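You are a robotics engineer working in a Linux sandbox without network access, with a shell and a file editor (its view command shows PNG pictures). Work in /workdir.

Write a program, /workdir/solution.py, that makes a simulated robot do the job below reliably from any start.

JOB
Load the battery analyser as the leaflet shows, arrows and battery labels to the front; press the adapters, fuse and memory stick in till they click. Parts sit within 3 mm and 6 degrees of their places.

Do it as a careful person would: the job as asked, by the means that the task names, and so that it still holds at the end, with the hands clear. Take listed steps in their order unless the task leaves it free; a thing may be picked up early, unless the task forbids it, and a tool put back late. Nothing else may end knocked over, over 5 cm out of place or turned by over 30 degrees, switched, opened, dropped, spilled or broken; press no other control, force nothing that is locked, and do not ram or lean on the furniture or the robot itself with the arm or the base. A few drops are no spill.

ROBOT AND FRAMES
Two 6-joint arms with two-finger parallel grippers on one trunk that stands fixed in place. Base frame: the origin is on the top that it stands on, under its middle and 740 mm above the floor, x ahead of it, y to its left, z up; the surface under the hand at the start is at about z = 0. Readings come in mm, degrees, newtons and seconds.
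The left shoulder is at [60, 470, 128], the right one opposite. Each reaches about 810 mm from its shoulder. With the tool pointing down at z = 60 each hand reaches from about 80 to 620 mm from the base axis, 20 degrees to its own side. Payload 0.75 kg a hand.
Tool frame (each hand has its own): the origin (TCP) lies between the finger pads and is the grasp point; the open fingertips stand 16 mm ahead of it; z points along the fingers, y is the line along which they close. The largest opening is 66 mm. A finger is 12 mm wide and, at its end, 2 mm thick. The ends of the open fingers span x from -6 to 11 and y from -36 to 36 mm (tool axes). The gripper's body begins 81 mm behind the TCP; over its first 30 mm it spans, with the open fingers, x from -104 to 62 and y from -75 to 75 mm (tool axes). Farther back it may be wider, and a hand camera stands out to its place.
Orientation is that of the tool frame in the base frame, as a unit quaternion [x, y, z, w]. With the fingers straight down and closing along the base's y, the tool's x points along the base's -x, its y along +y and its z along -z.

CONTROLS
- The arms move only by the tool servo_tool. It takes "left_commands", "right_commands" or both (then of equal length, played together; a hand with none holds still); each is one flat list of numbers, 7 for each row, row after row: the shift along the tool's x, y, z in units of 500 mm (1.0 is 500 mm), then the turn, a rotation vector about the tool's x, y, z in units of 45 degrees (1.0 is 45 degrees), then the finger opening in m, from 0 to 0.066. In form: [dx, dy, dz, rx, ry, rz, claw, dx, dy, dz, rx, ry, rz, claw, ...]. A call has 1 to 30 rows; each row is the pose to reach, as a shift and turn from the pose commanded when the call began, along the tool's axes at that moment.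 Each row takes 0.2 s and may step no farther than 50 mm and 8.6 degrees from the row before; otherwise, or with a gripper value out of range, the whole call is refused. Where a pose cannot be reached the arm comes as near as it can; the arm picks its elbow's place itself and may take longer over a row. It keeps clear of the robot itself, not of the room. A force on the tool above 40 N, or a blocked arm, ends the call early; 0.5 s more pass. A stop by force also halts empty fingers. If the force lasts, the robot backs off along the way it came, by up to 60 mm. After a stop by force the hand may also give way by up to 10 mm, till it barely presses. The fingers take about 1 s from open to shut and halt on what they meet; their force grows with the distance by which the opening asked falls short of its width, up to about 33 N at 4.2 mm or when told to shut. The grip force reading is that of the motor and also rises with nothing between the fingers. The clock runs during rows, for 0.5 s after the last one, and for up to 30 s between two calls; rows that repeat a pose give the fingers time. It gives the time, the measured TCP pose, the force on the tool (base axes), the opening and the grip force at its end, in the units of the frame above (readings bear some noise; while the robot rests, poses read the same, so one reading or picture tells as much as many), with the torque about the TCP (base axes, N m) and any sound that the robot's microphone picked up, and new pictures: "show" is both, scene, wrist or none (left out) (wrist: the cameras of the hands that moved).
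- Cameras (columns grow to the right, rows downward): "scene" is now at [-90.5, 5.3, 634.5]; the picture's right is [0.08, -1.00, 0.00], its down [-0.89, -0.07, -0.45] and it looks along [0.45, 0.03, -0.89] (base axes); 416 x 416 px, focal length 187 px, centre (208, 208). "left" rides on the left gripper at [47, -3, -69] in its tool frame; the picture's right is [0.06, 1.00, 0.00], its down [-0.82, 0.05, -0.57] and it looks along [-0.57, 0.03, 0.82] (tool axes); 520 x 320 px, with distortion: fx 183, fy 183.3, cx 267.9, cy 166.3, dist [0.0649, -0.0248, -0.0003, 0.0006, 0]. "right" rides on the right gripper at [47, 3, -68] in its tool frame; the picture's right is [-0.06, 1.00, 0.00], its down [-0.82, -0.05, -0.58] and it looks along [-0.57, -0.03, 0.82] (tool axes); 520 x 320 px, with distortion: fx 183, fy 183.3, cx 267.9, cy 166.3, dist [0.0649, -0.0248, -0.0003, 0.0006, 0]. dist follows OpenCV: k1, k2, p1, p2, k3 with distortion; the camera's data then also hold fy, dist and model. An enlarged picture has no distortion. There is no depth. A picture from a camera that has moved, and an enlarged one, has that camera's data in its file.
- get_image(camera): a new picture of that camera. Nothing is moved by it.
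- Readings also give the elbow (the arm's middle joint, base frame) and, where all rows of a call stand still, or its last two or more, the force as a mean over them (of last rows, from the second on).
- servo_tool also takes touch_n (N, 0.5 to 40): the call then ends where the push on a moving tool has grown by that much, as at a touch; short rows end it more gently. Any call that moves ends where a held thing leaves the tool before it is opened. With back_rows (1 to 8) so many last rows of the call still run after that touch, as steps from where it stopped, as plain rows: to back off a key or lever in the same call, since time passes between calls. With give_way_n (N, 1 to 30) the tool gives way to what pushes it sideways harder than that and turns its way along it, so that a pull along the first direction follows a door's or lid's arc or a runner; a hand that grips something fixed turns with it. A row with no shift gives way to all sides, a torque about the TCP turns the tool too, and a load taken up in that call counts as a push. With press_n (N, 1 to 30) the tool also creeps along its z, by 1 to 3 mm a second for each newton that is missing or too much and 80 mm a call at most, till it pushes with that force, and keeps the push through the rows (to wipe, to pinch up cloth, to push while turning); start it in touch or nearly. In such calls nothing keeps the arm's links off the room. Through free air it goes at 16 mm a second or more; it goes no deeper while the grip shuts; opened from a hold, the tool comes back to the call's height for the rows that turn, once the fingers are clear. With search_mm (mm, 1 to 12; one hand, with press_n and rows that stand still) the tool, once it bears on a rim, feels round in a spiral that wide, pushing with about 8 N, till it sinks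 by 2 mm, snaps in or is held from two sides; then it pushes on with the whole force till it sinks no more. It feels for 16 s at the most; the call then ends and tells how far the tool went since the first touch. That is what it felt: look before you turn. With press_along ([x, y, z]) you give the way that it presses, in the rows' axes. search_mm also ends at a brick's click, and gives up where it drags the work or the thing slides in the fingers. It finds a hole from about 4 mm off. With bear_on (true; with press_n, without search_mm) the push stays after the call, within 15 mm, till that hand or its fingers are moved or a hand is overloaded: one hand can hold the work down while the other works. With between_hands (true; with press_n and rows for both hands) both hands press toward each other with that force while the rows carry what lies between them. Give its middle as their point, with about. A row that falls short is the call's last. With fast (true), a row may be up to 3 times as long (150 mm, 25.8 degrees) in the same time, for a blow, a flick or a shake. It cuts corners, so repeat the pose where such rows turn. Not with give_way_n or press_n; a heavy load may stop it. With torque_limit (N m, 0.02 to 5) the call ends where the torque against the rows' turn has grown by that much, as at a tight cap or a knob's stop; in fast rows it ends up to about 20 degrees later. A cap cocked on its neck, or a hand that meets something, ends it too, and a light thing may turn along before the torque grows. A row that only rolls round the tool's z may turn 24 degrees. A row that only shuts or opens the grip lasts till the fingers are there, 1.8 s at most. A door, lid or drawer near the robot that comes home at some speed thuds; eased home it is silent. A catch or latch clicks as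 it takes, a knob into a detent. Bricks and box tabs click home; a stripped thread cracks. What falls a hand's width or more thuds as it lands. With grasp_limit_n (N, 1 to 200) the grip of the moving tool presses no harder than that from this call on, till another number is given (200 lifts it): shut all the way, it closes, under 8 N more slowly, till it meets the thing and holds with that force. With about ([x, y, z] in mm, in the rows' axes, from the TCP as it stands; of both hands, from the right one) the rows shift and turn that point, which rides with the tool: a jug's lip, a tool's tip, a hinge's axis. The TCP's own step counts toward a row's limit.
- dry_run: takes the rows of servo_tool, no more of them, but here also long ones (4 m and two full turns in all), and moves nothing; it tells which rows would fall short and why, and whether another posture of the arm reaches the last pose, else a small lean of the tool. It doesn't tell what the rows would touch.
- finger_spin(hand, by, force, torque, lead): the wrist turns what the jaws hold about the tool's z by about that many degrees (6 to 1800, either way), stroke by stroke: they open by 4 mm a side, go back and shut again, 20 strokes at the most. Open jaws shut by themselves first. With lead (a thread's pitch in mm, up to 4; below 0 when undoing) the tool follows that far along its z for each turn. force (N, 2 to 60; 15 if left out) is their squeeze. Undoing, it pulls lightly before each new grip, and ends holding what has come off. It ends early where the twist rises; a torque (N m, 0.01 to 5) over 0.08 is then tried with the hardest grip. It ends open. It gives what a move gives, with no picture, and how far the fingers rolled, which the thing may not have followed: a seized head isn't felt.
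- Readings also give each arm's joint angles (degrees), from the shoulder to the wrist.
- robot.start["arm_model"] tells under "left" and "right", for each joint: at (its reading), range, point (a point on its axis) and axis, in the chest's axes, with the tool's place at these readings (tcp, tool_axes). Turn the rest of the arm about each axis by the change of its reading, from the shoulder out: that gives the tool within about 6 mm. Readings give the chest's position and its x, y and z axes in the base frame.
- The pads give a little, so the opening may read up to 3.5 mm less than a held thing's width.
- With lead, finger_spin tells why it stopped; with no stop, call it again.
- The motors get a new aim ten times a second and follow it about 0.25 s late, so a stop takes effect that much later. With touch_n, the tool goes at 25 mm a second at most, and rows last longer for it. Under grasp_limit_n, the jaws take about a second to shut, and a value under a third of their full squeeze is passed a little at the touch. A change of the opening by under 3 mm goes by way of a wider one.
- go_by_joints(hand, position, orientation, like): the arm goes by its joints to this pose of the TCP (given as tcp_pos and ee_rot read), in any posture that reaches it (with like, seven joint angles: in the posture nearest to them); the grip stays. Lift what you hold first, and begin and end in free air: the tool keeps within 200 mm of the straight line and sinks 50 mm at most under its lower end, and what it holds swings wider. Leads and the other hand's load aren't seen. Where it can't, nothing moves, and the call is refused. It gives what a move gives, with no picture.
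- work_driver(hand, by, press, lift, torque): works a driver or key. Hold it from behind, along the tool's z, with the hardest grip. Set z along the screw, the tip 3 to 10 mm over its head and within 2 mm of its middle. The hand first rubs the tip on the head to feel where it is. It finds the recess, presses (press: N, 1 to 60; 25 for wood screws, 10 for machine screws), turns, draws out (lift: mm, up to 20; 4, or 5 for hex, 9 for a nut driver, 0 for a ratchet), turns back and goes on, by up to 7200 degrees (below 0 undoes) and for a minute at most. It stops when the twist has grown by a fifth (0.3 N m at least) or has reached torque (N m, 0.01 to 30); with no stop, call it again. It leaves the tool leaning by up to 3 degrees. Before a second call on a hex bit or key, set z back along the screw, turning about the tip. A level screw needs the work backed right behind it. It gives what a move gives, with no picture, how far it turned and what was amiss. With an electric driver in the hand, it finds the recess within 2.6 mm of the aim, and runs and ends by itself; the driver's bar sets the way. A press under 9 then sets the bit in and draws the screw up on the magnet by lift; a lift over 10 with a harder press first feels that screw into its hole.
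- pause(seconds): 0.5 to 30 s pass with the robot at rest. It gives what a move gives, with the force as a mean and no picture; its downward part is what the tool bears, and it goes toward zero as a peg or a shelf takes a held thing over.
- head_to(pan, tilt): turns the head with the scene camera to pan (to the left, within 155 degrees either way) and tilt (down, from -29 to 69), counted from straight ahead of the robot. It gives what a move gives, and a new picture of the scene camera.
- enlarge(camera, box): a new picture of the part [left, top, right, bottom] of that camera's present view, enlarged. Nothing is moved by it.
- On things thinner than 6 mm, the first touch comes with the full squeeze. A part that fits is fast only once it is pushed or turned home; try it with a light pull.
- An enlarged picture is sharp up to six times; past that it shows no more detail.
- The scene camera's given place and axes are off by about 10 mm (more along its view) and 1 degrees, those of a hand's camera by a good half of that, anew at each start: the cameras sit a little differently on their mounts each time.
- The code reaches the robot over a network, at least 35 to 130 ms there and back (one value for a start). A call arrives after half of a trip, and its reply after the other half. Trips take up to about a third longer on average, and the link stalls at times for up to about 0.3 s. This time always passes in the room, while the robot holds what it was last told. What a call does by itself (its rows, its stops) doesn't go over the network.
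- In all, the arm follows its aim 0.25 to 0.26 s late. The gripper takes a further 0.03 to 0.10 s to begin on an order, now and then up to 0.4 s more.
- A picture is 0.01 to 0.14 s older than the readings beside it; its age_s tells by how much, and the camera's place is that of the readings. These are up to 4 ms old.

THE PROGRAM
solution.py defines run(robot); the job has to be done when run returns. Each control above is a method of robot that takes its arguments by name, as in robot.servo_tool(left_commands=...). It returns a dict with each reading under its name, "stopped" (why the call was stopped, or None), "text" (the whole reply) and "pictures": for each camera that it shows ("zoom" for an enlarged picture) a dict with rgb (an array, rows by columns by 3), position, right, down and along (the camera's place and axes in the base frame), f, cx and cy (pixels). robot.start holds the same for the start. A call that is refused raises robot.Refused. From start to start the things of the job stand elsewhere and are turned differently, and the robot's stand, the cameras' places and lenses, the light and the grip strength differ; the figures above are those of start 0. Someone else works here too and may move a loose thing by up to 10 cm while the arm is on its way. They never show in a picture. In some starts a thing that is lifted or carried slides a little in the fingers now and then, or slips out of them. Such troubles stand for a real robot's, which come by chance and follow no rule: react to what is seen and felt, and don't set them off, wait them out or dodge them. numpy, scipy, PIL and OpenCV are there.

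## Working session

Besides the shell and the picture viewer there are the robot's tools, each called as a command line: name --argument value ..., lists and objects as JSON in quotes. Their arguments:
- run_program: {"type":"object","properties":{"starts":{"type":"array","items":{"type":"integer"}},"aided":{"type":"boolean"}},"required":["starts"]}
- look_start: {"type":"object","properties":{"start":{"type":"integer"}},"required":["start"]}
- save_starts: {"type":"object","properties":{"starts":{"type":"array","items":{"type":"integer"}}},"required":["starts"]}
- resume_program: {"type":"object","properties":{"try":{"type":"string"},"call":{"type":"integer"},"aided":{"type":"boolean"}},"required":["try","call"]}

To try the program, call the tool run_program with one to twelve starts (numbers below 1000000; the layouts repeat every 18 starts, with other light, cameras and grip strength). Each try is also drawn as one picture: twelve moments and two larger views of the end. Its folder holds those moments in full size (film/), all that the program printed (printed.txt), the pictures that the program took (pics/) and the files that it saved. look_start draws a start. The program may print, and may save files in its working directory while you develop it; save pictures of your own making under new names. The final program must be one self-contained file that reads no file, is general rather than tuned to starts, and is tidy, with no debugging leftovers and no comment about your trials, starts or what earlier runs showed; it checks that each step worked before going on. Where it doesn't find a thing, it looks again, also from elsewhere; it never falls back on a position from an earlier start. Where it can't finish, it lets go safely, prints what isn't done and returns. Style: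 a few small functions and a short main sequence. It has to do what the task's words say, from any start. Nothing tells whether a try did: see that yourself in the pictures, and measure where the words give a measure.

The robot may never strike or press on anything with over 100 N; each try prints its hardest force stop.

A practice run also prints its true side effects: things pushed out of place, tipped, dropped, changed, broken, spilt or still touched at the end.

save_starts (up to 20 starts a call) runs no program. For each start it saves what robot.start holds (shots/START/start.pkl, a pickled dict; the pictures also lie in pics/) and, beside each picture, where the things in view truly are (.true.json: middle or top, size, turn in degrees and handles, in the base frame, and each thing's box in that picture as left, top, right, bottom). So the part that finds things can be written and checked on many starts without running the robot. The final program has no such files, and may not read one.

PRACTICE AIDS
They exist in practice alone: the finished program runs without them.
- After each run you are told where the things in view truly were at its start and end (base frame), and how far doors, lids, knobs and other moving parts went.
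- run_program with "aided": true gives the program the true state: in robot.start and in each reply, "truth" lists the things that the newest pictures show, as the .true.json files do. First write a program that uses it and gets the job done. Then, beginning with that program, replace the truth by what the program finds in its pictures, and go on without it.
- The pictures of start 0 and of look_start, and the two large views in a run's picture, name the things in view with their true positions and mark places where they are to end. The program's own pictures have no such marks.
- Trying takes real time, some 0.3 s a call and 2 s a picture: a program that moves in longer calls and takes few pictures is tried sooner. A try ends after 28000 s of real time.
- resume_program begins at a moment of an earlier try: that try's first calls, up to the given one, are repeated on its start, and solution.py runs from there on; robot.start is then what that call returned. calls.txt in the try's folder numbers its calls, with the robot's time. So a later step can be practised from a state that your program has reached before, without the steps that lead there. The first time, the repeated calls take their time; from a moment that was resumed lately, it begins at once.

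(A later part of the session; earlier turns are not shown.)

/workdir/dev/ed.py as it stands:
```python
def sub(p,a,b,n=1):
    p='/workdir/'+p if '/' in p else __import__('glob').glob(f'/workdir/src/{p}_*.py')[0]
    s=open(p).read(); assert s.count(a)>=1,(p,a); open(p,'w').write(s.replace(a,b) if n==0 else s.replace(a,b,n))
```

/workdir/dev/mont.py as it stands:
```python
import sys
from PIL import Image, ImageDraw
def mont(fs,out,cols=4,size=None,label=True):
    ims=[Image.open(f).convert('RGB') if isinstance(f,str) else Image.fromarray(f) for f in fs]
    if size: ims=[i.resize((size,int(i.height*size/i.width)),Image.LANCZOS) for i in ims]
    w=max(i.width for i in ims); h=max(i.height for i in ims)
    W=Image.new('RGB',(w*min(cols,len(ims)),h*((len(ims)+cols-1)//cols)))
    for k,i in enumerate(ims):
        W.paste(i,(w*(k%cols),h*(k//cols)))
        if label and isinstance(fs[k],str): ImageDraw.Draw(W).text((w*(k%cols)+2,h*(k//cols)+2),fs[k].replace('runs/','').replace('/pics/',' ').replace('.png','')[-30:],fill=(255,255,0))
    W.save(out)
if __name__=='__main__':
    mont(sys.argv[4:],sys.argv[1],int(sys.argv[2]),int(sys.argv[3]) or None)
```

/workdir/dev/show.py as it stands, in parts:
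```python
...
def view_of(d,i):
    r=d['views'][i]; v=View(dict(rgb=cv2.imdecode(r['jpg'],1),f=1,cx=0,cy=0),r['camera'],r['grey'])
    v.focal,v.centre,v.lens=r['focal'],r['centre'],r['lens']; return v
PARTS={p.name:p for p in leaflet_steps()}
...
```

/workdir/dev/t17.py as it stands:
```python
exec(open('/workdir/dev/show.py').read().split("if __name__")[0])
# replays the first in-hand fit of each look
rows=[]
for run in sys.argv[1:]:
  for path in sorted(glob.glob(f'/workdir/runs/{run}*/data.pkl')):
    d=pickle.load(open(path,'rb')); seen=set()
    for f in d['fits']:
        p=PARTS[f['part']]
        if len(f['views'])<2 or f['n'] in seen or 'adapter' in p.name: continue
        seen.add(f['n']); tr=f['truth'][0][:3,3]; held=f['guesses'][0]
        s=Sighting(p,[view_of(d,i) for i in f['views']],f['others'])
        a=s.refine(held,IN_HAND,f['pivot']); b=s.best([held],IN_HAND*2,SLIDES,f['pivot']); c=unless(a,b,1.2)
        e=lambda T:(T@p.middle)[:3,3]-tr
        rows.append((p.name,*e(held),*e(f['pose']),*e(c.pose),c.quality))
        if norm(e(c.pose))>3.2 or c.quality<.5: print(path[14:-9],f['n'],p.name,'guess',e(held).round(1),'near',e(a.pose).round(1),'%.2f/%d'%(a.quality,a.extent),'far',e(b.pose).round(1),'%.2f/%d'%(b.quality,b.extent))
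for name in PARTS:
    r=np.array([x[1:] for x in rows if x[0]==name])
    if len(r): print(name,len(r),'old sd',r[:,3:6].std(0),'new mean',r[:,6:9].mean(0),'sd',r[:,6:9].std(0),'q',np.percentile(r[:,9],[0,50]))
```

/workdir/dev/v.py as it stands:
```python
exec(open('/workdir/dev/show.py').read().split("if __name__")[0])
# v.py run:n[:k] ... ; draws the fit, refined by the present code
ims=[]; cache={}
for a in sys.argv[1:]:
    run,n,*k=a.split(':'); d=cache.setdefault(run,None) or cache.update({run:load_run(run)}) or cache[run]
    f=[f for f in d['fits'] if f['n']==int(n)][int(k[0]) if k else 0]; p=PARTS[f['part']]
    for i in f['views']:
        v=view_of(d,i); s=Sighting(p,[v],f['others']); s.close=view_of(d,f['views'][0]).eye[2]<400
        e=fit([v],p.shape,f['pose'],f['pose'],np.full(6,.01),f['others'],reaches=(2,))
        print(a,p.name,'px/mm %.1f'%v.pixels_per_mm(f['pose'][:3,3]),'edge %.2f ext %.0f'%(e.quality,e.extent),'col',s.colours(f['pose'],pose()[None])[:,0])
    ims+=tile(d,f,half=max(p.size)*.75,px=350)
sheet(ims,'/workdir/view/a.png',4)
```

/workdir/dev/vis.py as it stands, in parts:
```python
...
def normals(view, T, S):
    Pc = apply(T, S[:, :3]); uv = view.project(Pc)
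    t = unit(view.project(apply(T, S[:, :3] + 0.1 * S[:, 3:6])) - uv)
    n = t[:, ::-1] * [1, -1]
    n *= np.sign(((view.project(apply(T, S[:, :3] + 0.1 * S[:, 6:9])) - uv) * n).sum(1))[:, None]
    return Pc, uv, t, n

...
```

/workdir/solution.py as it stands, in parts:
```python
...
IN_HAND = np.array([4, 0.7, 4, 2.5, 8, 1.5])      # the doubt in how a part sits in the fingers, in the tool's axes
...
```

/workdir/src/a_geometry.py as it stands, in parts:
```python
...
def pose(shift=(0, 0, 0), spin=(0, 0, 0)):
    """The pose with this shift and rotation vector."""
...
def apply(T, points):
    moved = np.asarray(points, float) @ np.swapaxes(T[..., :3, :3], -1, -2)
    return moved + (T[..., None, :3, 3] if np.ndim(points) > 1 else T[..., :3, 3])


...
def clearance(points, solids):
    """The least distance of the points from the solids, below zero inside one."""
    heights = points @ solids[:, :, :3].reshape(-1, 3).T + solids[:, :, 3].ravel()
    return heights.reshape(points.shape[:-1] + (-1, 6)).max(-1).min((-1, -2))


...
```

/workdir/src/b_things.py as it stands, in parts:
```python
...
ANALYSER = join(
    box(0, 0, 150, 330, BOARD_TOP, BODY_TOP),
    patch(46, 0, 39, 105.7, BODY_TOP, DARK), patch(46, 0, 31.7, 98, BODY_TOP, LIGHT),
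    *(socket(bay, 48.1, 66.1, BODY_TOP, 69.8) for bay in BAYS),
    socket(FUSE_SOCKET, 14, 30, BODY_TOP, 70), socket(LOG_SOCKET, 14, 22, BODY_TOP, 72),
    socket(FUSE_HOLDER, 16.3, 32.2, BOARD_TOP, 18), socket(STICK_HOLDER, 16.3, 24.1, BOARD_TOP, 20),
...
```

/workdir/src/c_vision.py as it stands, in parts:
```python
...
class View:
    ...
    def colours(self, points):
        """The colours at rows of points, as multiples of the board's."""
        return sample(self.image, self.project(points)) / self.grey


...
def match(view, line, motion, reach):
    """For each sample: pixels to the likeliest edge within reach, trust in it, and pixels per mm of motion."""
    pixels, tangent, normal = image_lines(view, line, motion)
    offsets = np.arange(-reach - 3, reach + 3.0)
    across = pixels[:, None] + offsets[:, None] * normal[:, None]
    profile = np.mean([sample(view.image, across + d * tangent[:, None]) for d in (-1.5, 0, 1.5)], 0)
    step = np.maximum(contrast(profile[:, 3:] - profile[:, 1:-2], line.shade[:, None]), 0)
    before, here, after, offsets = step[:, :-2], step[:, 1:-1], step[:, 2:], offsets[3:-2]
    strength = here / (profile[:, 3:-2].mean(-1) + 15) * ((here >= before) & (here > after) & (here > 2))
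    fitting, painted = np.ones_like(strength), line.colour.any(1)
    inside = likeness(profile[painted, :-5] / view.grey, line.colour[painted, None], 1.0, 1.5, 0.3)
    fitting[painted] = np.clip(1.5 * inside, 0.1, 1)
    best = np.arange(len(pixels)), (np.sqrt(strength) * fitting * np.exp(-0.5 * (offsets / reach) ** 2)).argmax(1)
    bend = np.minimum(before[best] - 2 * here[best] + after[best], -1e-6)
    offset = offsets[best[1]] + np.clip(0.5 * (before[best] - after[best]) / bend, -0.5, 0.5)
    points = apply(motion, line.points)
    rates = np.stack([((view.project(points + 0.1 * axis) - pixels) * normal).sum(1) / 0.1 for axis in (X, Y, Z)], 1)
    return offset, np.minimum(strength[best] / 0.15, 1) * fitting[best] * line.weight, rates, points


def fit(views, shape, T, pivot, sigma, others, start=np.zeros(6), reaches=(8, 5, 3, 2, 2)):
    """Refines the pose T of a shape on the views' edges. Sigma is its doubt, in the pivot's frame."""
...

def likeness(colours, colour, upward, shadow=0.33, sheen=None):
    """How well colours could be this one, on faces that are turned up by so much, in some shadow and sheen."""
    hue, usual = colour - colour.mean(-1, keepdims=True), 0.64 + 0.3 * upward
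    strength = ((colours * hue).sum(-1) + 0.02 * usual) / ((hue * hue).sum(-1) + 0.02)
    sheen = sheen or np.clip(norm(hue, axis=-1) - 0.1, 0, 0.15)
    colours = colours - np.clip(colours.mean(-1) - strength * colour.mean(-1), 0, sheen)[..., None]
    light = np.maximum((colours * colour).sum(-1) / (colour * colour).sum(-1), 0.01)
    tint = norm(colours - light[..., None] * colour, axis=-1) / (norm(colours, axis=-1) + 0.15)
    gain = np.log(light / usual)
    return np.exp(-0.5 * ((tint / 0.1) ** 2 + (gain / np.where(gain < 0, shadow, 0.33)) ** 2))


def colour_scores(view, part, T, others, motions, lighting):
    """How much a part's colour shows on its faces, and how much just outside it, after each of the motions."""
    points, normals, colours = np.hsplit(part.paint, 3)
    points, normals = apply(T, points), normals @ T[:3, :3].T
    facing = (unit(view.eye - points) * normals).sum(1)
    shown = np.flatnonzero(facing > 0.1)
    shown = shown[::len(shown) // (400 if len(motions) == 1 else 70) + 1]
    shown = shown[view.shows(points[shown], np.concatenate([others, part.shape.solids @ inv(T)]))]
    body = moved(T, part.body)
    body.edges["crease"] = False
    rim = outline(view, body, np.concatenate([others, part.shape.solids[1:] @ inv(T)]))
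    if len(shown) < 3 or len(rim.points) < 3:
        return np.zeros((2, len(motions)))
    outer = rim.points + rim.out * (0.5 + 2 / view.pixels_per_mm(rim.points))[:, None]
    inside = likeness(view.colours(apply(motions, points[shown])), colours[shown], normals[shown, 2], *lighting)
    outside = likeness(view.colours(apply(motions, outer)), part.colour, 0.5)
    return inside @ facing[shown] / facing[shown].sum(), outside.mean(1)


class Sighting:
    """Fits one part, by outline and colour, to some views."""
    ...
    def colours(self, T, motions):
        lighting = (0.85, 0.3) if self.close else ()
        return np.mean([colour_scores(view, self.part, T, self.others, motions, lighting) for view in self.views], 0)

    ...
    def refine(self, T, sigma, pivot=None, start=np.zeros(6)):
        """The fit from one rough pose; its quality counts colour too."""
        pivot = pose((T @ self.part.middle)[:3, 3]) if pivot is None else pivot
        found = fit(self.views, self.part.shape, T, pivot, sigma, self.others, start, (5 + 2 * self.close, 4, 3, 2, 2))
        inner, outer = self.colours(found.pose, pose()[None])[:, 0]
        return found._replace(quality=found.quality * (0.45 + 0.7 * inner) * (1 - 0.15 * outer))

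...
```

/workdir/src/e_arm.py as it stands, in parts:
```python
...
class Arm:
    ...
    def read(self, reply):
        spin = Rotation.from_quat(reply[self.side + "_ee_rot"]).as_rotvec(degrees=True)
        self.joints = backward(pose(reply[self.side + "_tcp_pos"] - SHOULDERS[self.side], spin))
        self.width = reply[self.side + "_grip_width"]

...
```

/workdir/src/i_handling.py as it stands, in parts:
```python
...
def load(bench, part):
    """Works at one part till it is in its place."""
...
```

```bash
cd /workdir && python3 -c "
import pickle
o=pickle.load(open('runs/016_start10/dry.pkl','rb'))
for i in (0,5,11,20): print(o[i][:3],o[i][-1][:700]);print()
"; cat dev/lib.py; time python3 dev/t17.py 013 014 015 | cut -c1-170 | tail -40
```

```text
(-20, 0, 30) left hand would fall short: row 22, 23, 24, 25, 26, 27, 28, 29 (row 22: the arm would meet the robot's body; short by 4.0 mm and 0.0 degrees; no clear posture reaches the last pose from here)

(-20, 90, 60) left hand would fall short: row 17, 18, 19, 20, 21, 22, 23, 24, 25, 26, 27, 28, 29 (row 17: the arm would meet the robot's body; short by 3.0 mm and 0.0 degrees; no clear posture reaches the last pose from here)

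(-20, 270, 60) left hand would fall short: row 17, 18, 19, 20, 21, 22, 23, 24, 25, 26, 27, 28, 29 (row 17: the arm would meet the robot's body; short by 4.0 mm and 0.0 degrees; no clear posture reaches the last pose from here)

(-60, 135, 30) left hand would fall short: row 19, 20, 21, 22, 23, 24, 25, 26, 27, 28, 29 (row 19: the arm would meet the robot's body; short by 8.0 mm and 0.0 degrees; no clear posture reaches the last pose from here)

import glob,sys,pickle,time,json,os
sys.path.insert(0,'/workdir/dev')
from mont import mont
for _f in sorted(glob.glob('/workdir/src/[a-y]_*.py')): exec(compile(open(_f).read(),_f,'exec'))
np.set_printoptions(precision=2,suppress=True,linewidth=200)
def draw(view,shape,others=NOTHING,scale=2,img=None,col=(0,255,0),gamma=.7):
    if img is None: img=cv2.resize((255*(view.image/255.)**gamma).astype('uint8'),None,fx=scale,fy=scale,interpolation=cv2.INTER_CUBIC)
    line=outline(view,shape,others)
    if len(line.points)>0:
        off,tr,_,_=match(view,line,pose(),3)
        for p,o,w in zip(view.project(line.points),off,tr/line.weight):
            cv2.circle(img,tuple(np.round(((p+.5)*scale-.5)*16).astype(int)),14,col if abs(o)<1 and w>.3 else (255,0,255),-1,cv2.LINE_AA,4)
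    return img
def crop(img,view,P,half,scale):
    u,v=(view.project(np.array(P,float))*scale).astype(int); h=int(half*view.pixels_per_mm(np.array(P,float))*scale)
    pad=np.pad(img,((h+2000,h+2000),(h+2000,h+2000),(0,0))) if not(h<u<img.shape[1]-h and h<v<img.shape[0]-h) else None
    if pad is None: return img[v-h:v+h,u-h:u+h]
    u=int(np.clip(u,-2000,img.shape[1]+1999)); v=int(np.clip(v,-2000,img.shape[0]+1999))
    return pad[v+2000:v+2000+2*h,u+2000:u+2000+2*h].copy()
014_start10 383 memory stick guess [-1.1  0.4 -1.5] near [-1.2  0.4 -1.5] 0.43/64 far [-1.2  0.3 -1.4] 0.44/64
015_start13 302 green battery guess [-1.5  1.3 -2.9] near [-1.   0.7 -0.4] 0.49/103 far [-0.9  0.4 -0.3] 0.52/99
015_start13 437 memory stick guess [ 1.7  0.8 -1. ] near [ 1.9 -0.  -2.3] 0.47/60 far [ 1.9 -0.1 -2.6] 0.47/60
015_start13 443 memory stick guess [ 2.2 -0.4 -2.1] near [ 2.2  0.1 -2.1] 0.44/60 far [ 2.2  0.3 -1.6] 0.45/60
015_start13 449 memory stick guess [ 2.   0.5 -2. ] near [ 2.   0.5 -2. ] 0.44/60 far [ 2.1  0.6 -1.6] 0.45/59
015_start17 209 white battery guess [-0.1  0.  -3.4] near [-0.2 -1.6 -3. ] 0.50/84 far [-0.2 -1.7 -3. ] 0.50/84
015_start17 217 white battery guess [-0.2 -3.7 -2.2] near [-0.2 -3.8 -2.2] 0.51/86 far [-0.2 -4.2 -2. ] 0.51/85
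015_start17 223 white battery guess [-0.2 -4.8 -2.2] near [-0.2 -4.8 -2.2] 0.51/85 far [-0.2 -4.8 -2.2] 0.51/85
015_start17 233 white battery guess [-0.3 -6.4 -4.3] near [-0.5 -5.9 -4.5] 0.30/84 far [-0.2 -2.6 -4.5] 0.41/81
015_start17 240 white battery guess [-0.2 -2.6 -4.5] near [-0.1 -0.3 -4.7] 0.40/84 far [ 0.   0.2 -4.1] 0.41/87
015_start17 284 white battery guess [-0.1 -1.  -2.1] near [-0.1 -2.7 -2.3] 0.47/84 far [-0.2 -3.4 -1.9] 0.48/84
015_start17 292 white battery guess [-0.7 -3.7 -2.4] near [-0.7 -3.6 -2.4] 0.51/82 far [-0.7 -3.6 -2.4] 0.51/84
015_start17 302 white battery guess [-0.2 -5.9 -4.5] near [-0.4 -4.7 -4. ] 0.31/82 far [ 0.  -0.8 -6.1] 0.39/81
015_start17 347 white battery guess [-0.4 -1.5 -4. ] near [-0.4 -1.2 -4.3] 0.66/114 far [-0.4 -0.8 -5.3] 0.67/114
015_start17 373 black battery guess [-2.2  0.5 -0.6] near [-2.3  0.3 -2.5] 0.59/106 far [-2.3  0.2 -2.5] 0.61/106
015_start17 382 black battery guess [-1.9  0.4 -5.4] near [-1.8  0.4 -5.5] 0.35/110 far [-1.8  0.7 -6.4] 0.35/110
015_start17 387 black battery guess [-1.8 -0.9 -2.2] near [-1.8 -1.  -2.1] 0.46/115 far [-1.8 -0.2 -2.7] 0.47/115
015_start17 392 black battery guess [-1.8 -0.5 -2. ] near [-1.7  0.4 -2.7] 0.48/110 far [-1.7  0.5 -2.8] 0.48/110
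015_start17 401 black battery guess [-2.9  0.3 -7.1] near [-3.   0.6 -7.3] 0.31/120 far [-3.   2.4 -7.4] 0.31/118
015_start17 411 black battery guess [-2.1  1.5 -7.3] near [-2.   1.5 -7.2] 0.41/105 far [-2.   2.3 -8.1] 0.42/112
015_start17 421 black battery guess [-1.9  0.3 -2.7] near [-1.9  0.5 -2.8] 0.42/115 far [-1.7  0.6 -5.2] 0.40/122
015_start17 427 black battery guess [-2.   0.9 -2.7] near [-2.   0.2 -2.2] 0.34/109 far [-2.   1.3 -3.1] 0.38/121
015_start5 394 green battery guess [-1.6 -0.2  0. ] near [-1.2  0.   1.6] 0.41/123 far [-1.2 -0.8  1.8] 0.41/128
015_start5 402 green battery guess [-0.7  0.1  4.3] near [-0.8 -0.3  2.5] 0.43/123 far [-0.9 -0.3  2.8] 0.42/119
015_start5 412 green battery guess [-0.6 -0.6  2.7] near [-0.6 -0.5  2.5] 0.42/113 far [-0.7 -0.4  2.2] 0.44/112
015_start5 443 orange battery guess [-2.1 -0.1  0.9] near [-2.  -0.3  2.6] 0.59/160 far [-1.9 -0.3  2.9] 0.60/160
015_start5 470 blade fuse guess [ 0.5 -2.3  5.3] near [ 0.3 -2.8  2.9] 0.31/80 far [ 0.2 -1.8  0.4] 0.48/83
015_start5 487 blade fuse guess [-0.2 -1.7  0.4] near [-0.3 -1.7  0.6] 0.49/83 far [-0.2 -1.4  0.3] 0.52/82
015_start5 521 memory stick guess [ 0.1 -1.  -0.8] near [-0.  -0.5 -0.8] 0.46/75 far [ 0.   0.5 -0.9] 0.49/74
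015_start5 529 memory stick guess [-0.   0.3 -0.2] near [-0.   0.3 -0.1] 0.49/71 far [-0.   0.3 -0.2] 0.50/71
015_start8 324 white battery guess [-1.3 -3.7 -1. ] near [-1.2 -3.1  0.3] 0.58/130 far [-1.2 -3.1  0.4] 0.58/130
015_start8 332 white battery guess [-0.3 -2.7  3.3] near [-0.5 -3.1  0.7] 0.61/129 far [-0.  -3.1 -0.2] 0.65/127
015_start8 428 green battery guess [-2.3  0.8  1.6] near [-2.4  0.5  2.2] 0.52/124 far [-2.5  0.4  2.3] 0.55/121
015_start8 439 green battery guess [-2.   1.4  2.3] near [-1.9  0.9  2.1] 0.46/120 far [-1.9  1.   1.6] 0.50/122
white battery 39 old sd [0.38 1.2  1.74] new mean [-0.12 -1.59 -1.26] sd [0.38 1.08 1.46] q [0.39 0.66]
black battery 18 old sd [0.43 0.78 3.02] new mean [-1.84 -0.03 -1.2 ] sd [0.42 0.99 3.14] q [0.31 0.61]
green battery 11 old sd [0.59 0.85 0.82] new mean [-1.25 -0.01  1.31] sd [0.65 0.71 1.  ] q [0.41 0.5 ]
orange battery 9 old sd [0.66 0.64 0.85] new mean [-1.26 -0.16  1.16] sd [0.58 0.64 0.96] q [0.59 0.66]
blade fuse 10 old sd [0.66 0.69 0.39] new mean [-0.58 -0.83  0.27] sd [0.66 0.77 0.5 ] q [0.48 0.52]
memory stick 10 old sd [1.17 0.22 0.57] new mean [ 0.4   0.14 -1.38] sd [1.17 0.27 0.63] q [0.42 0.45]
real	0m56.422s
user	0m56.333s
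sys	0m0.877s
```

```bash
cd /workdir && python3 dev/v.py 015_start17:217 015_start17:387 015_start5:402 015_start13:443 015_start8:332 015_start5:487
```

```text
015_start17:217 white battery px/mm 3.0 edge 0.78 ext 86 col [0.62 0.12]
015_start17:217 white battery px/mm 1.6 edge 0.00 ext 0 col [0. 0.]
015_start17:387 black battery px/mm 2.6 edge 0.80 ext 83 col [0.43 0.05]
015_start17:387 black battery px/mm 1.6 edge 0.15 ext 33 col [0.43 0.06]
015_start5:402 green battery px/mm 2.8 edge 0.33 ext 65 col [0.18 0.  ]
015_start5:402 green battery px/mm 1.9 edge 0.73 ext 50 col [0.76 0.  ]
015_start13:443 memory stick px/mm 2.6 edge 0.48 ext 34 col [0.34 0.01]
015_start13:443 memory stick px/mm 1.3 edge 0.60 ext 26 col [0.71 0.02]
015_start8:332 white battery px/mm 2.6 edge 0.67 ext 44 col [0.92 0.2 ]
015_start8:332 white battery px/mm 1.8 edge 0.60 ext 84 col [0.83 0.39]
015_start5:487 blade fuse px/mm 3.1 edge 0.65 ext 47 col [0.3 0. ]
015_start5:487 blade fuse px/mm 1.7 edge 0.54 ext 36 col [0.7  0.02]
```

View /workdir/view/a.png

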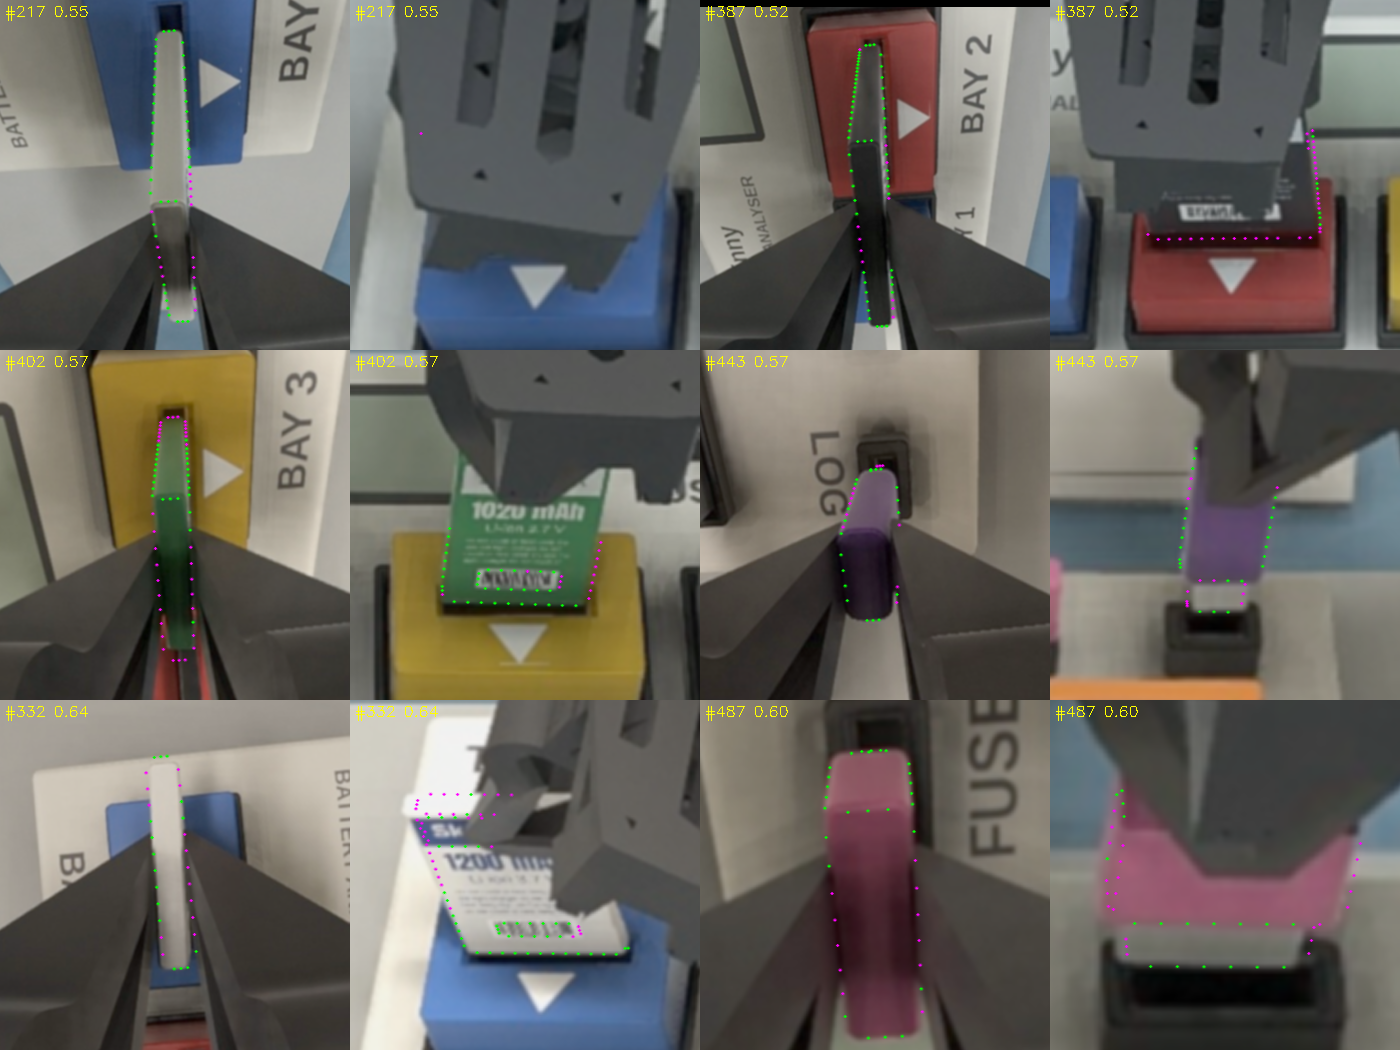

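```bash
cd /workdir && cat > /tmp/e.py <<'E'
exec(open('/workdir/dev/ed.py').read())
sub('c','''    inside = likeness(view.colours(apply(motions, points[shown])), colours[shown], normals[shown, 2], *lighting)
''','''    shadow = 0.85 + 2 * np.exp(-np.abs(clearance(points[shown, None], others)) / 6) if close else 0.33
    seen = view.colours(apply(motions, points[shown]))
    inside = likeness(seen, colours[shown], normals[shown, 2], shadow, 0.3 * close)
''')
sub('c','def colour_scores(view, part, T, others, motions, lighting):','def colour_scores(view, part, T, others, motions, close):')
sub('c','''        lighting = (0.85, 0.3) if self.close else ()
        return np.mean([colour_scores(view, self.part, T, self.others, motions, lighting) for view in self.views], 0)''','''        return np.mean([colour_scores(view, self.part, T, self.others, motions, self.close) for view in self.views], 0)''')
sub('c','1.0, 1.5, 0.3)','1.0, 2.2, 0.3)')
sub('c','shadow=0.33, sheen=None','shadow=0.33, sheen=0.0')
E
python3 /tmp/e.py
cat > dev/t18.py <<'E'
exec(open('/workdir/dev/show.py').read().split("if __name__")[0])
# in-hand fits with and without re-anchoring the scene view
rows=[]
for run in sys.argv[1:]:
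  for path in sorted(glob.glob(f'/workdir/runs/{run}*/data.pkl')):
    d=pickle.load(open(path,'rb')); seen=set()
    for f in d['fits']:
        p=PARTS[f['part']]
        if len(f['views'])<2 or f['n'] in seen: continue
        seen.add(f['n']); tr=f['truth'][0][:3,3]; held=f['guesses'][0]
        vs=[view_of(d,i) for i in f['views']]
        e=lambda T:(T@p.middle)[:3,3]-tr
        a=Sighting(p,vs,f['others']).refine(held,IN_HAND,f['pivot'])
        oth=np.concatenate([f['others'][len(ANALYSER.solids):],p.shape.solids@inv(held)])
        g=fit(vs[1:],ANALYSER,pose(),pose(held[:3,3]),[1.5,1.5,.1,.1,.1,.3],oth,reaches=(3,2,2))
        sh=apply(g.pose,held[:3,3])-held[:3,3]
        if g.quality>.45: vs[1].camera=inv(g.pose)@vs[1].camera
        b=Sighting(p,vs,f['others']).refine(held,IN_HAND,f['pivot'])
        rows.append((path[14:-9],p.name,*e(a.pose),a.quality,*e(b.pose),b.quality,*sh[:2],g.quality,g.extent))
for run in sorted({r[0] for r in rows}):
  for name in PARTS:
    r=np.array([x[2:] for x in rows if x[1]==name and x[0]==run])
    if len(r): print(run[4:],name[:9],len(r),np.median(r,0)[:4].round(1),np.median(r,0)[3].round(2),'|',np.median(r,0)[4:7].round(1),np.median(r,0)[7].round(2),'|',np.median(r,0)[8:].round(1))
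r=np.array([x[2:] for x in rows]); print(np.sqrt((r**2).mean(0)))
E
python3 dev/t18.py 014 015
```

```text
start10 blue adap 2 [ 0.5 -1.1  0.3  0.8] 0.78 | [ 0.5 -1.1  0.3] 0.79 | [ -0.    0.1   1.  243.9]
start10 red adapt 2 [-0.4  0.7 -0.3  0.9] 0.87 | [-0.4  0.7 -0.3] 0.88 | [ -0.   -0.    1.  316.1]
start10 yellow ad 2 [-0.8  0.5 -0.   0.9] 0.91 | [-0.8  0.5 -0. ] 0.92 | [  0.   -0.2   0.9 359.4]
start10 grey adap 2 [-0.3  0.7 -0.1  0.9] 0.91 | [-0.4  0.7 -0.2] 0.93 | [  0.1  -0.3   1.  264.7]
start10 white bat 2 [-0.1 -1.4 -0.7  0.8] 0.76 | [-0.2 -1.2 -0.7] 0.76 | [  0.2  -0.5   0.9 200.9]
start10 black bat 2 [-2.2 -1.   1.8  0.7] 0.75 | [-2.1 -0.6  1.4] 0.74 | [  0.2  -0.5   1.  294.1]
start10 green bat 2 [-1.3 -1.2 -0.8  0.5] 0.5 | [-1.2 -0.8 -1.3] 0.51 | [  0.2  -0.5   0.9 319.7]
start10 orange ba 3 [-0.8 -0.9  0.4  0.7] 0.73 | [-0.7 -0.5 -0.1] 0.72 | [  0.3  -0.5   0.9 347.6]
start10 blade fus 2 [-1.1 -1.3 -0.2  0.6] 0.61 | [-1.  -1.  -0.7] 0.59 | [  0.3  -0.5   0.9 355.4]
start10 memory st 3 [-1.   0.  -1.5  0.5] 0.54 | [-1.1  0.2 -1.9] 0.54 | [  0.4  -0.4   0.9 301.1]
start0 blue adap 2 [ 0.3 -1.   0.8  0.7] 0.7 | [ 0.3 -1.   0.8] 0.71 | [ -0.    0.2   1.  241.1]
start0 red adapt 2 [-0.5  0.5 -0.   0.7] 0.75 | [-0.4  0.4 -0. ] 0.75 | [ -0.   -0.    0.9 316.4]
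start13 blue adap 2 [ 0.2 -1.4 -0.3  0.6] 0.58 | [ 0.2 -1.4 -0.3] 0.59 | [ -0.1   0.1   1.  249.1]
start13 red adapt 2 [-0.2  0.1  0.2  0.8] 0.83 | [-0.2  0.1  0.2] 0.83 | [ -0.1  -0.    0.9 301.3]
start13 yellow ad 2 [-0.6  0.9  0.3  0.9] 0.89 | [-0.6  0.9  0.3] 0.9 | [ -0.   -0.2   0.9 316.5]
start13 grey adap 2 [-0.4 -0.4 -1.5  0.9] 0.88 | [-0.4 -0.4 -1.6] 0.89 | [  0.1  -0.3   1.  289.6]
start13 white bat 3 [-0.1 -1.2 -0.6  0.8] 0.79 | [-0.1 -1.  -0.6] 0.8 | [ -0.1  -0.3   0.9 170. ]
start13 black bat 3 [-1.7 -0.5  1.7  0.8] 0.76 | [-1.6 -0.4  1.7] 0.75 | [  0.   -0.2   1.  265.3]
start13 green bat 2 [-0.7  0.5 -0.6  0.6] 0.59 | [-0.7  0.6 -0.7] 0.6 | [  0.1  -0.1   1.  280.9]
start13 orange ba 2 [-2.  -0.2  0.9  0.7] 0.73 | [-2.  -0.1  0.7] 0.73 | [  0.2  -0.1   1.  341.3]
start13 blade fus 2 [-0.6 -0.2  2.1  0.4] 0.4 | [-0.6 -0.2  2. ] 0.4 | [  0.3  -0.1   1.  337.7]
start13 memory st 3 [ 2.   0.1 -2.   0.6] 0.58 | [ 2.   0.2 -1.8] 0.58 | [  0.4   0.1   1.  322. ]
start17 blue adap 2 [0.1 0.8 0.4 0.7] 0.66 | [0.1 0.8 0.4] 0.65 | [ -0.1   0.    0.9 174.8]
start17 red adapt 2 [-0.3  0.6 -0.   0.7] 0.74 | [-0.3  0.6 -0. ] 0.74 | [ -0.   -0.1   0.9 265. ]
start17 yellow ad 2 [-0.9  0.8 -0.1  0.6] 0.57 | [-0.9  0.8 -0.1] 0.57 | [  0.1  -0.3   0.8 327.9]
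start17 grey adap 3 [-0.6 -0.1  0.7  0.9] 0.85 | [-0.6 -0.1  0.7] 0.87 | [  0.1  -0.6   0.8 326.2]
start17 white bat 15 [-0.2 -1.2 -2.3  0.6] 0.59 | [-0.2 -1.4 -2.3] 0.59 | [  0.2  -0.4   0.9 197.5]
start17 black bat 8 [-1.9  0.4 -2.8  0.5] 0.49 | [-1.9  0.4 -2.6] 0.49 | [  0.4  -0.    0.9 303. ]
start2 blue adap 33 [ 0.3 -0.4  0.2  0.7] 0.71 | [ 0.2 -0.5 -0.2] 0.78 | [  0.8  -1.1   1.  217.3]
start5 blue adap 2 [ 0.1  1.  -0.5  0.7] 0.72 | [ 0.1  1.  -0.5] 0.71 | [ -0.    0.1   1.  219.2]
start5 red adapt 5 [-0.2  0.5 -3.9  0.7] 0.7 | [-0.2  0.5 -3.9] 0.7 | [  0.   -0.2   0.9 230.8]
start5 yellow ad 3 [-0.3  1.2  0.1  0.8] 0.81 | [-0.3  1.2  0.1] 0.84 | [  0.2  -0.4   0.9 367.8]
start5 grey adap 2 [-0.7  0.1  0.1  0.8] 0.85 | [-0.7  0.1  0.1] 0.93 | [  0.2  -0.7   0.9 274.2]
start5 white bat 2 [-0.2 -0.7 -0.3  0.7] 0.66 | [-0.2  0.  -0.8] 0.71 | [  0.3  -0.9   0.9 177.2]
start5 black bat 2 [-1.4 -0.8  0.4  0.7] 0.72 | [-1.4 -0.  -0. ] 0.74 | [  0.3  -0.7   1.  262.4]
start5 green bat 4 [-0.6 -0.1  2.   0.5] 0.5 | [-0.7  0.3  1.4] 0.51 | [  0.5  -0.6   0.9 315.9]
start5 orange ba 2 [-1.3 -0.3  2.2  0.7] 0.7 | [-1.3  0.2  1.5] 0.7 | [  0.5  -0.6   0.9 289.3]
start5 blade fus 4 [ 0.1 -1.7  0.8  0.6] 0.62 | [ 0.  -1.4  0.3] 0.6 | [  0.6  -0.4   0.9 328.9]
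start5 memory st 2 [-0.  -0.1 -0.4  0.6] 0.6 | [-0.1  0.1 -1.1] 0.6 | [  0.6  -0.3   1.  247.1]
start8 blue adap 2 [0.4 0.5 0.1 0.6] 0.61 | [0.4 0.6 0.1] 0.61 | [ -0.    0.    1.  201.7]
start8 red adapt 2 [-0.2 -0.1 -0.   0.7] 0.74 | [-0.2 -0.1 -0. ] 0.74 | [ -0.   -0.    0.9 292.4]
start8 yellow ad 3 [-0.4  0.6  1.5  0.7] 0.74 | [-0.4  0.6  1.5] 0.75 | [  0.1  -0.2   0.9 354.4]
start8 grey adap 3 [-1.  -0.2 -1.   0.9] 0.85 | [-1.  -0.1 -1.1] 0.86 | [  0.1  -0.3   1.  264.9]
start8 white bat 12 [-0.1 -1.9 -0.7  0.7] 0.67 | [-0.1 -1.8 -0.9] 0.65 | [  0.2  -0.4   0.8 113.4]
start8 black bat 3 [-1.6 -0.5  1.3  0.8] 0.81 | [-1.6 -0.2  1.3] 0.8 | [  0.2  -0.4   0.9 252.5]
start8 green bat 3 [-2.3  0.7  2.2  0.6] 0.58 | [-2.3  1.   1.7] 0.58 | [  0.2  -0.3   0.9 320. ]
start8 orange ba 2 [-1.4  0.7  1.9  0.7] 0.73 | [-1.4  0.8  1.4] 0.73 | [  0.3  -0.1   0.9 314.5]
start8 blade fus 2 [-0.7 -0.1  0.1  0.7] 0.69 | [-0.8  0.  -0.1] 0.69 | [  0.4  -0.1   0.9 351.4]
start8 memory st 2 [ 0.3  0.3 -1.   0.7] 0.71 | [ 0.3  0.2 -1.5] 0.69 | [  0.5   0.    0.9 275.6]
[  0.96   1.28   1.76   0.7    0.96   1.2    1.73   0.71   0.44   0.56   0.93 262.36]
```

```bash
cd /workdir && for r in 014_start10 015_start13; do grep -A14 "PLAN black battery\|PLAN green battery" runs/$r/printed.txt | grep "in_hand\|press_n\|part at\|look_at" | sed 's/  */ /g; s/\[ /[/g' | cut -c1-150 | head -26; done; python3 -c "
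import json
for t in json.load(open('shots/10/pics/000_scene.true.json'))['things']:
    if 'batter' in t['name']: print({k:v for k,v in t.items() if k!='box'})"
```

```text
 #217 look_at a0.94 0.82/54 [-75.4 -320. 40.4 -0.9 0.9 0.7] true [-75. -319. 41. 0.] tilt 0
 #221 look_at a0.93 0.71/62 [-74.7 -319.5 40. -2.8 0.8 -0.4] true [-75. -319. 41. 0.] tilt 0
 #235 in_hand a0.92 0.72/169 [-23.2 38. 141. 3.6 -1.3 0. ] true [-21. 39. 139. 0.] tilt 3 w 4.5
 #242 in_hand a0.93 0.68/152 [-22.4 36.7 124.7 0.7 -0.5 0.6] true [-20. 38. 123. 0.] tilt 2 w 4.5
 #243 right {'press_n': 5} F [7.0, 11.6, 9.3] w 4.5 None []
 part at [-23.6 36. 106.8 1.6 -1.2 0.8] true [-21. 38. 105. 0.] tilt 1
 #244 right {'press_n': 1} F [4.2, 7.8, 4.9] w 4.5 None []
 part at [-23.5 36. 106.9 1.6 -1.2 0.8] true [-21. 38. 105. 0.] tilt 1
 #249 look_at a0.91 0.65/71 [-22.2 38.7 104.5 -0.6 -2.1 -0.1] true [-22. 38. 105. 0.] tilt 0
 #252 look_at a0.84 0.95/41 [0.3 -319.2 33.6 1.6 0. 0.1] true [0. -319. 35. 0.] tilt 0
 #256 look_at a0.87 0.82/40 [0.2 -319.4 33. 0.8 -0.1 -0.3] true [0. -319. 35. 0.] tilt 0
 #270 in_hand a0.86 0.65/112 [-23.3 -37.4 137.8 -0.4 -1.1 -0.4] true [-22. -36. 137. 0.] tilt 1 w 4.5
 #277 in_hand a0.84 0.63/113 [-22.4 -37.4 118.1 -0. -0.4 0.3] true [-21. -36. 117. 1.] tilt 1 w 4.5
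 #278 right {'press_n': 5} F [-3.4, -4.7, -0.2] w 4.5 None []
 part at [-22.4 -37.7 107.7 -0.2 -0.2 0.2] true [-21. -37. 107. 0.] tilt 2
 #279 right {'press_n': 9} F [-0.2, -0.8, 10.3] w 4.5 None []
 part at [-22.5 -38. 99.2 0.2 -0.5 0.1] true [-21. -37. 98. 0.] tilt 1
 #280 right {'press_n': 1} F [-4.6, -7.4, 2.5] w 4.5 None []
 part at [-22.7 -38.1 99.3 0.2 -0.5 0.2] true [-21. -37. 98. 0.] tilt 1
 #284 look_at a0.86 0.76/35 [-23.3 -38.5 98.1 -0.2 -0.8 0.1] true [-22. -37. 98. 0.] tilt 0
 #287 look_at a0.93 0.92/37 [-75.3 -235.3 37.6 0. -0. -0.2] true [-75. -234. 39. 0.] tilt 0
 #291 look_at a0.91 0.73/44 [-75.3 -234.8 37.6 -0.7 0.1 -0.2] true [-75. -234. 39. 0.] tilt 0
 #227 look_at a0.92 0.51/36 0.54/64 0.55/64 [-67.7 -324.1 57.5 -0. 178.6 0.2] true [-75. -320. 41. 0.] tilt 0
 #230 look_at a0.76 0.33/201 0.55/68 0.55/68 [-106.1 -321.6 10.7 -69.5 -68.6 -66.8] true [-75. -320. 41. 0.] tilt 0
 #244 look_at a0.89 0.88/63 [-75. -319.8 40.7 -0. -0.5 0. ] true [-75. -320. 41. 0.] tilt 0
 #248 look_at a0.92 0.86/70 [-75. -319.6 40.5 -0.1 -0.5 -0. ] true [-75. -320. 41. 0.] tilt 0
 #259 in_hand a0.95 0.75/195 [-23.6 33.8 137.9 -1.5 -1.2 -0.6] true [-22. 34. 136. 0.] tilt 1 w 4.7
 #266 in_hand a0.96 0.76/201 [-21.9 38.5 137.7 0.2 0.3 0.3] true [-20. 39. 136. 1.] tilt 2 w 4.7
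 #272 in_hand a0.96 0.76/197 [-21.7 37.3 124.6 0.3 -0. 0.1] true [-20. 38. 124. 1.] tilt 1 w 4.7
 #273 right {'press_n': 5} F [9.2, 13.9, 8.9] w 4.7 None []
 part at [-21.6 37.3 120.6 1.4 -0.3 -0.4] true [-20. 38. 119. 0.] tilt 2
 #274 right {'press_n': 9, 'search_mm': 3} F [-5.1, -6.5, -2.3] w 4.7 stopped in row 10 (right hand): it sank and bears again, or is held from two sid
 part at [-22.9 37.7 105.9 2.8 -0.9 -0.2] true [-21. 38. 105. 0.] tilt 1
 #275 right {'press_n': 1} F [7.3, 8.9, 8.5] w 4.7 None []
 part at [-22.1 37.9 106.1 3.1 -0.8 -0.5] true [-21. 38. 105. 0.] tilt 1
 #280 look_at a0.97 0.80/64 [-22.5 36.7 104.5 -0.7 -1. -0.4] true [-22. 37. 105. 0.] tilt 0
 #284 look_at a0.82 0.81/24 [0.1 -320. 34. -0.2 0.9 -0.4] true [0. -320. 35. 0.] tilt 0
 #288 look_at a0.79 0.87/29 [0.3 -320.3 33.2 -0.8 1. -0.1] true [0. -320. 35. 0.] tilt 0
 #302 in_hand a0.91 0.67/98 [-22.3 -38.4 132.3 0. -0.2 0.3] true [-21. -39. 132. 0.] tilt 0 w 4.9
 #309 in_hand a0.91 0.66/98 [-22. -37.7 118.2 0.2 0.5 0.1] true [-21. -38. 118. -1.] tilt 1 w 4.9
 #310 right {'press_n': 5} F [8.2, 12.2, 8.9] w 4.9 None []
 part at [-22. -37.9 99.3 1.1 0.1 0.2] true [-21. -38. 99. -1.] tilt 1
 #311 right {'press_n': 1} F [4.0, 6.4, 1.5] w 4.9 None []
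 part at [-22. -37.9 99.4 1.1 0.1 0.2] true [-21. -38. 99. -1.] tilt 1
 #315 look_at a0.94 0.81/26 [-22.3 -36.8 98.2 -0.5 0.4 -0.8] true [-22. -37. 99. -1.] tilt 0
 #319 look_at a0.93 0.98/41 [-75.3 -235. 37.2 -0.3 -0.3 -0.1] true [-75. -235. 39. 0.] tilt 0
 #323 look_at a0.88 0.82/49 [-75.1 -234.6 37.3 0.1 -0.3 -0. ] true [-75. -235. 39. 0.] tilt 0
 #334 in_hand a0.84 0.74/150 [-23.3 -113. 138.4 1.1 -0.8 0.9] true [-22. -113. 138. 0.] tilt 0 w 4.3
{'name': 'white battery', 'centre': [317.0, -234.0, 36.0], 'size': [39.0, 6.0, 56.0], 'yaw': -90.0, 'tilt': 0, 'foot_top_z': [8.0, 64.0]}
{'name': 'black battery', 'centre': [242.0, -319.0, 41.0], 'size': [50.0, 6.0, 66.0], 'yaw': -90.0, 'tilt': 0, 'foot_top_z': [8.0, 74.0]}
{'name': 'green battery', 'centre': [317.0, -319.0, 35.0], 'size': [34.0, 6.0, 53.0], 'yaw': -90.0, 'tilt': 0, 'foot_top_z': [8.0, 61.0]}
{'name': 'orange battery', 'centre': [242.0, -234.0, 39.0], 'size': [44.0, 6.0, 61.0], 'yaw': -90.0, 'tilt': 0, 'foot_top_z': [8.0, 69.0]}
{'name': 'battery analyser', 'centre': [317.0, 1.0, 40.0], 'size': [330.0, 150.0, 63.0], 'yaw': -90.0, 'tilt': 0, 'foot_top_z': [8.0, 71.0]}
```

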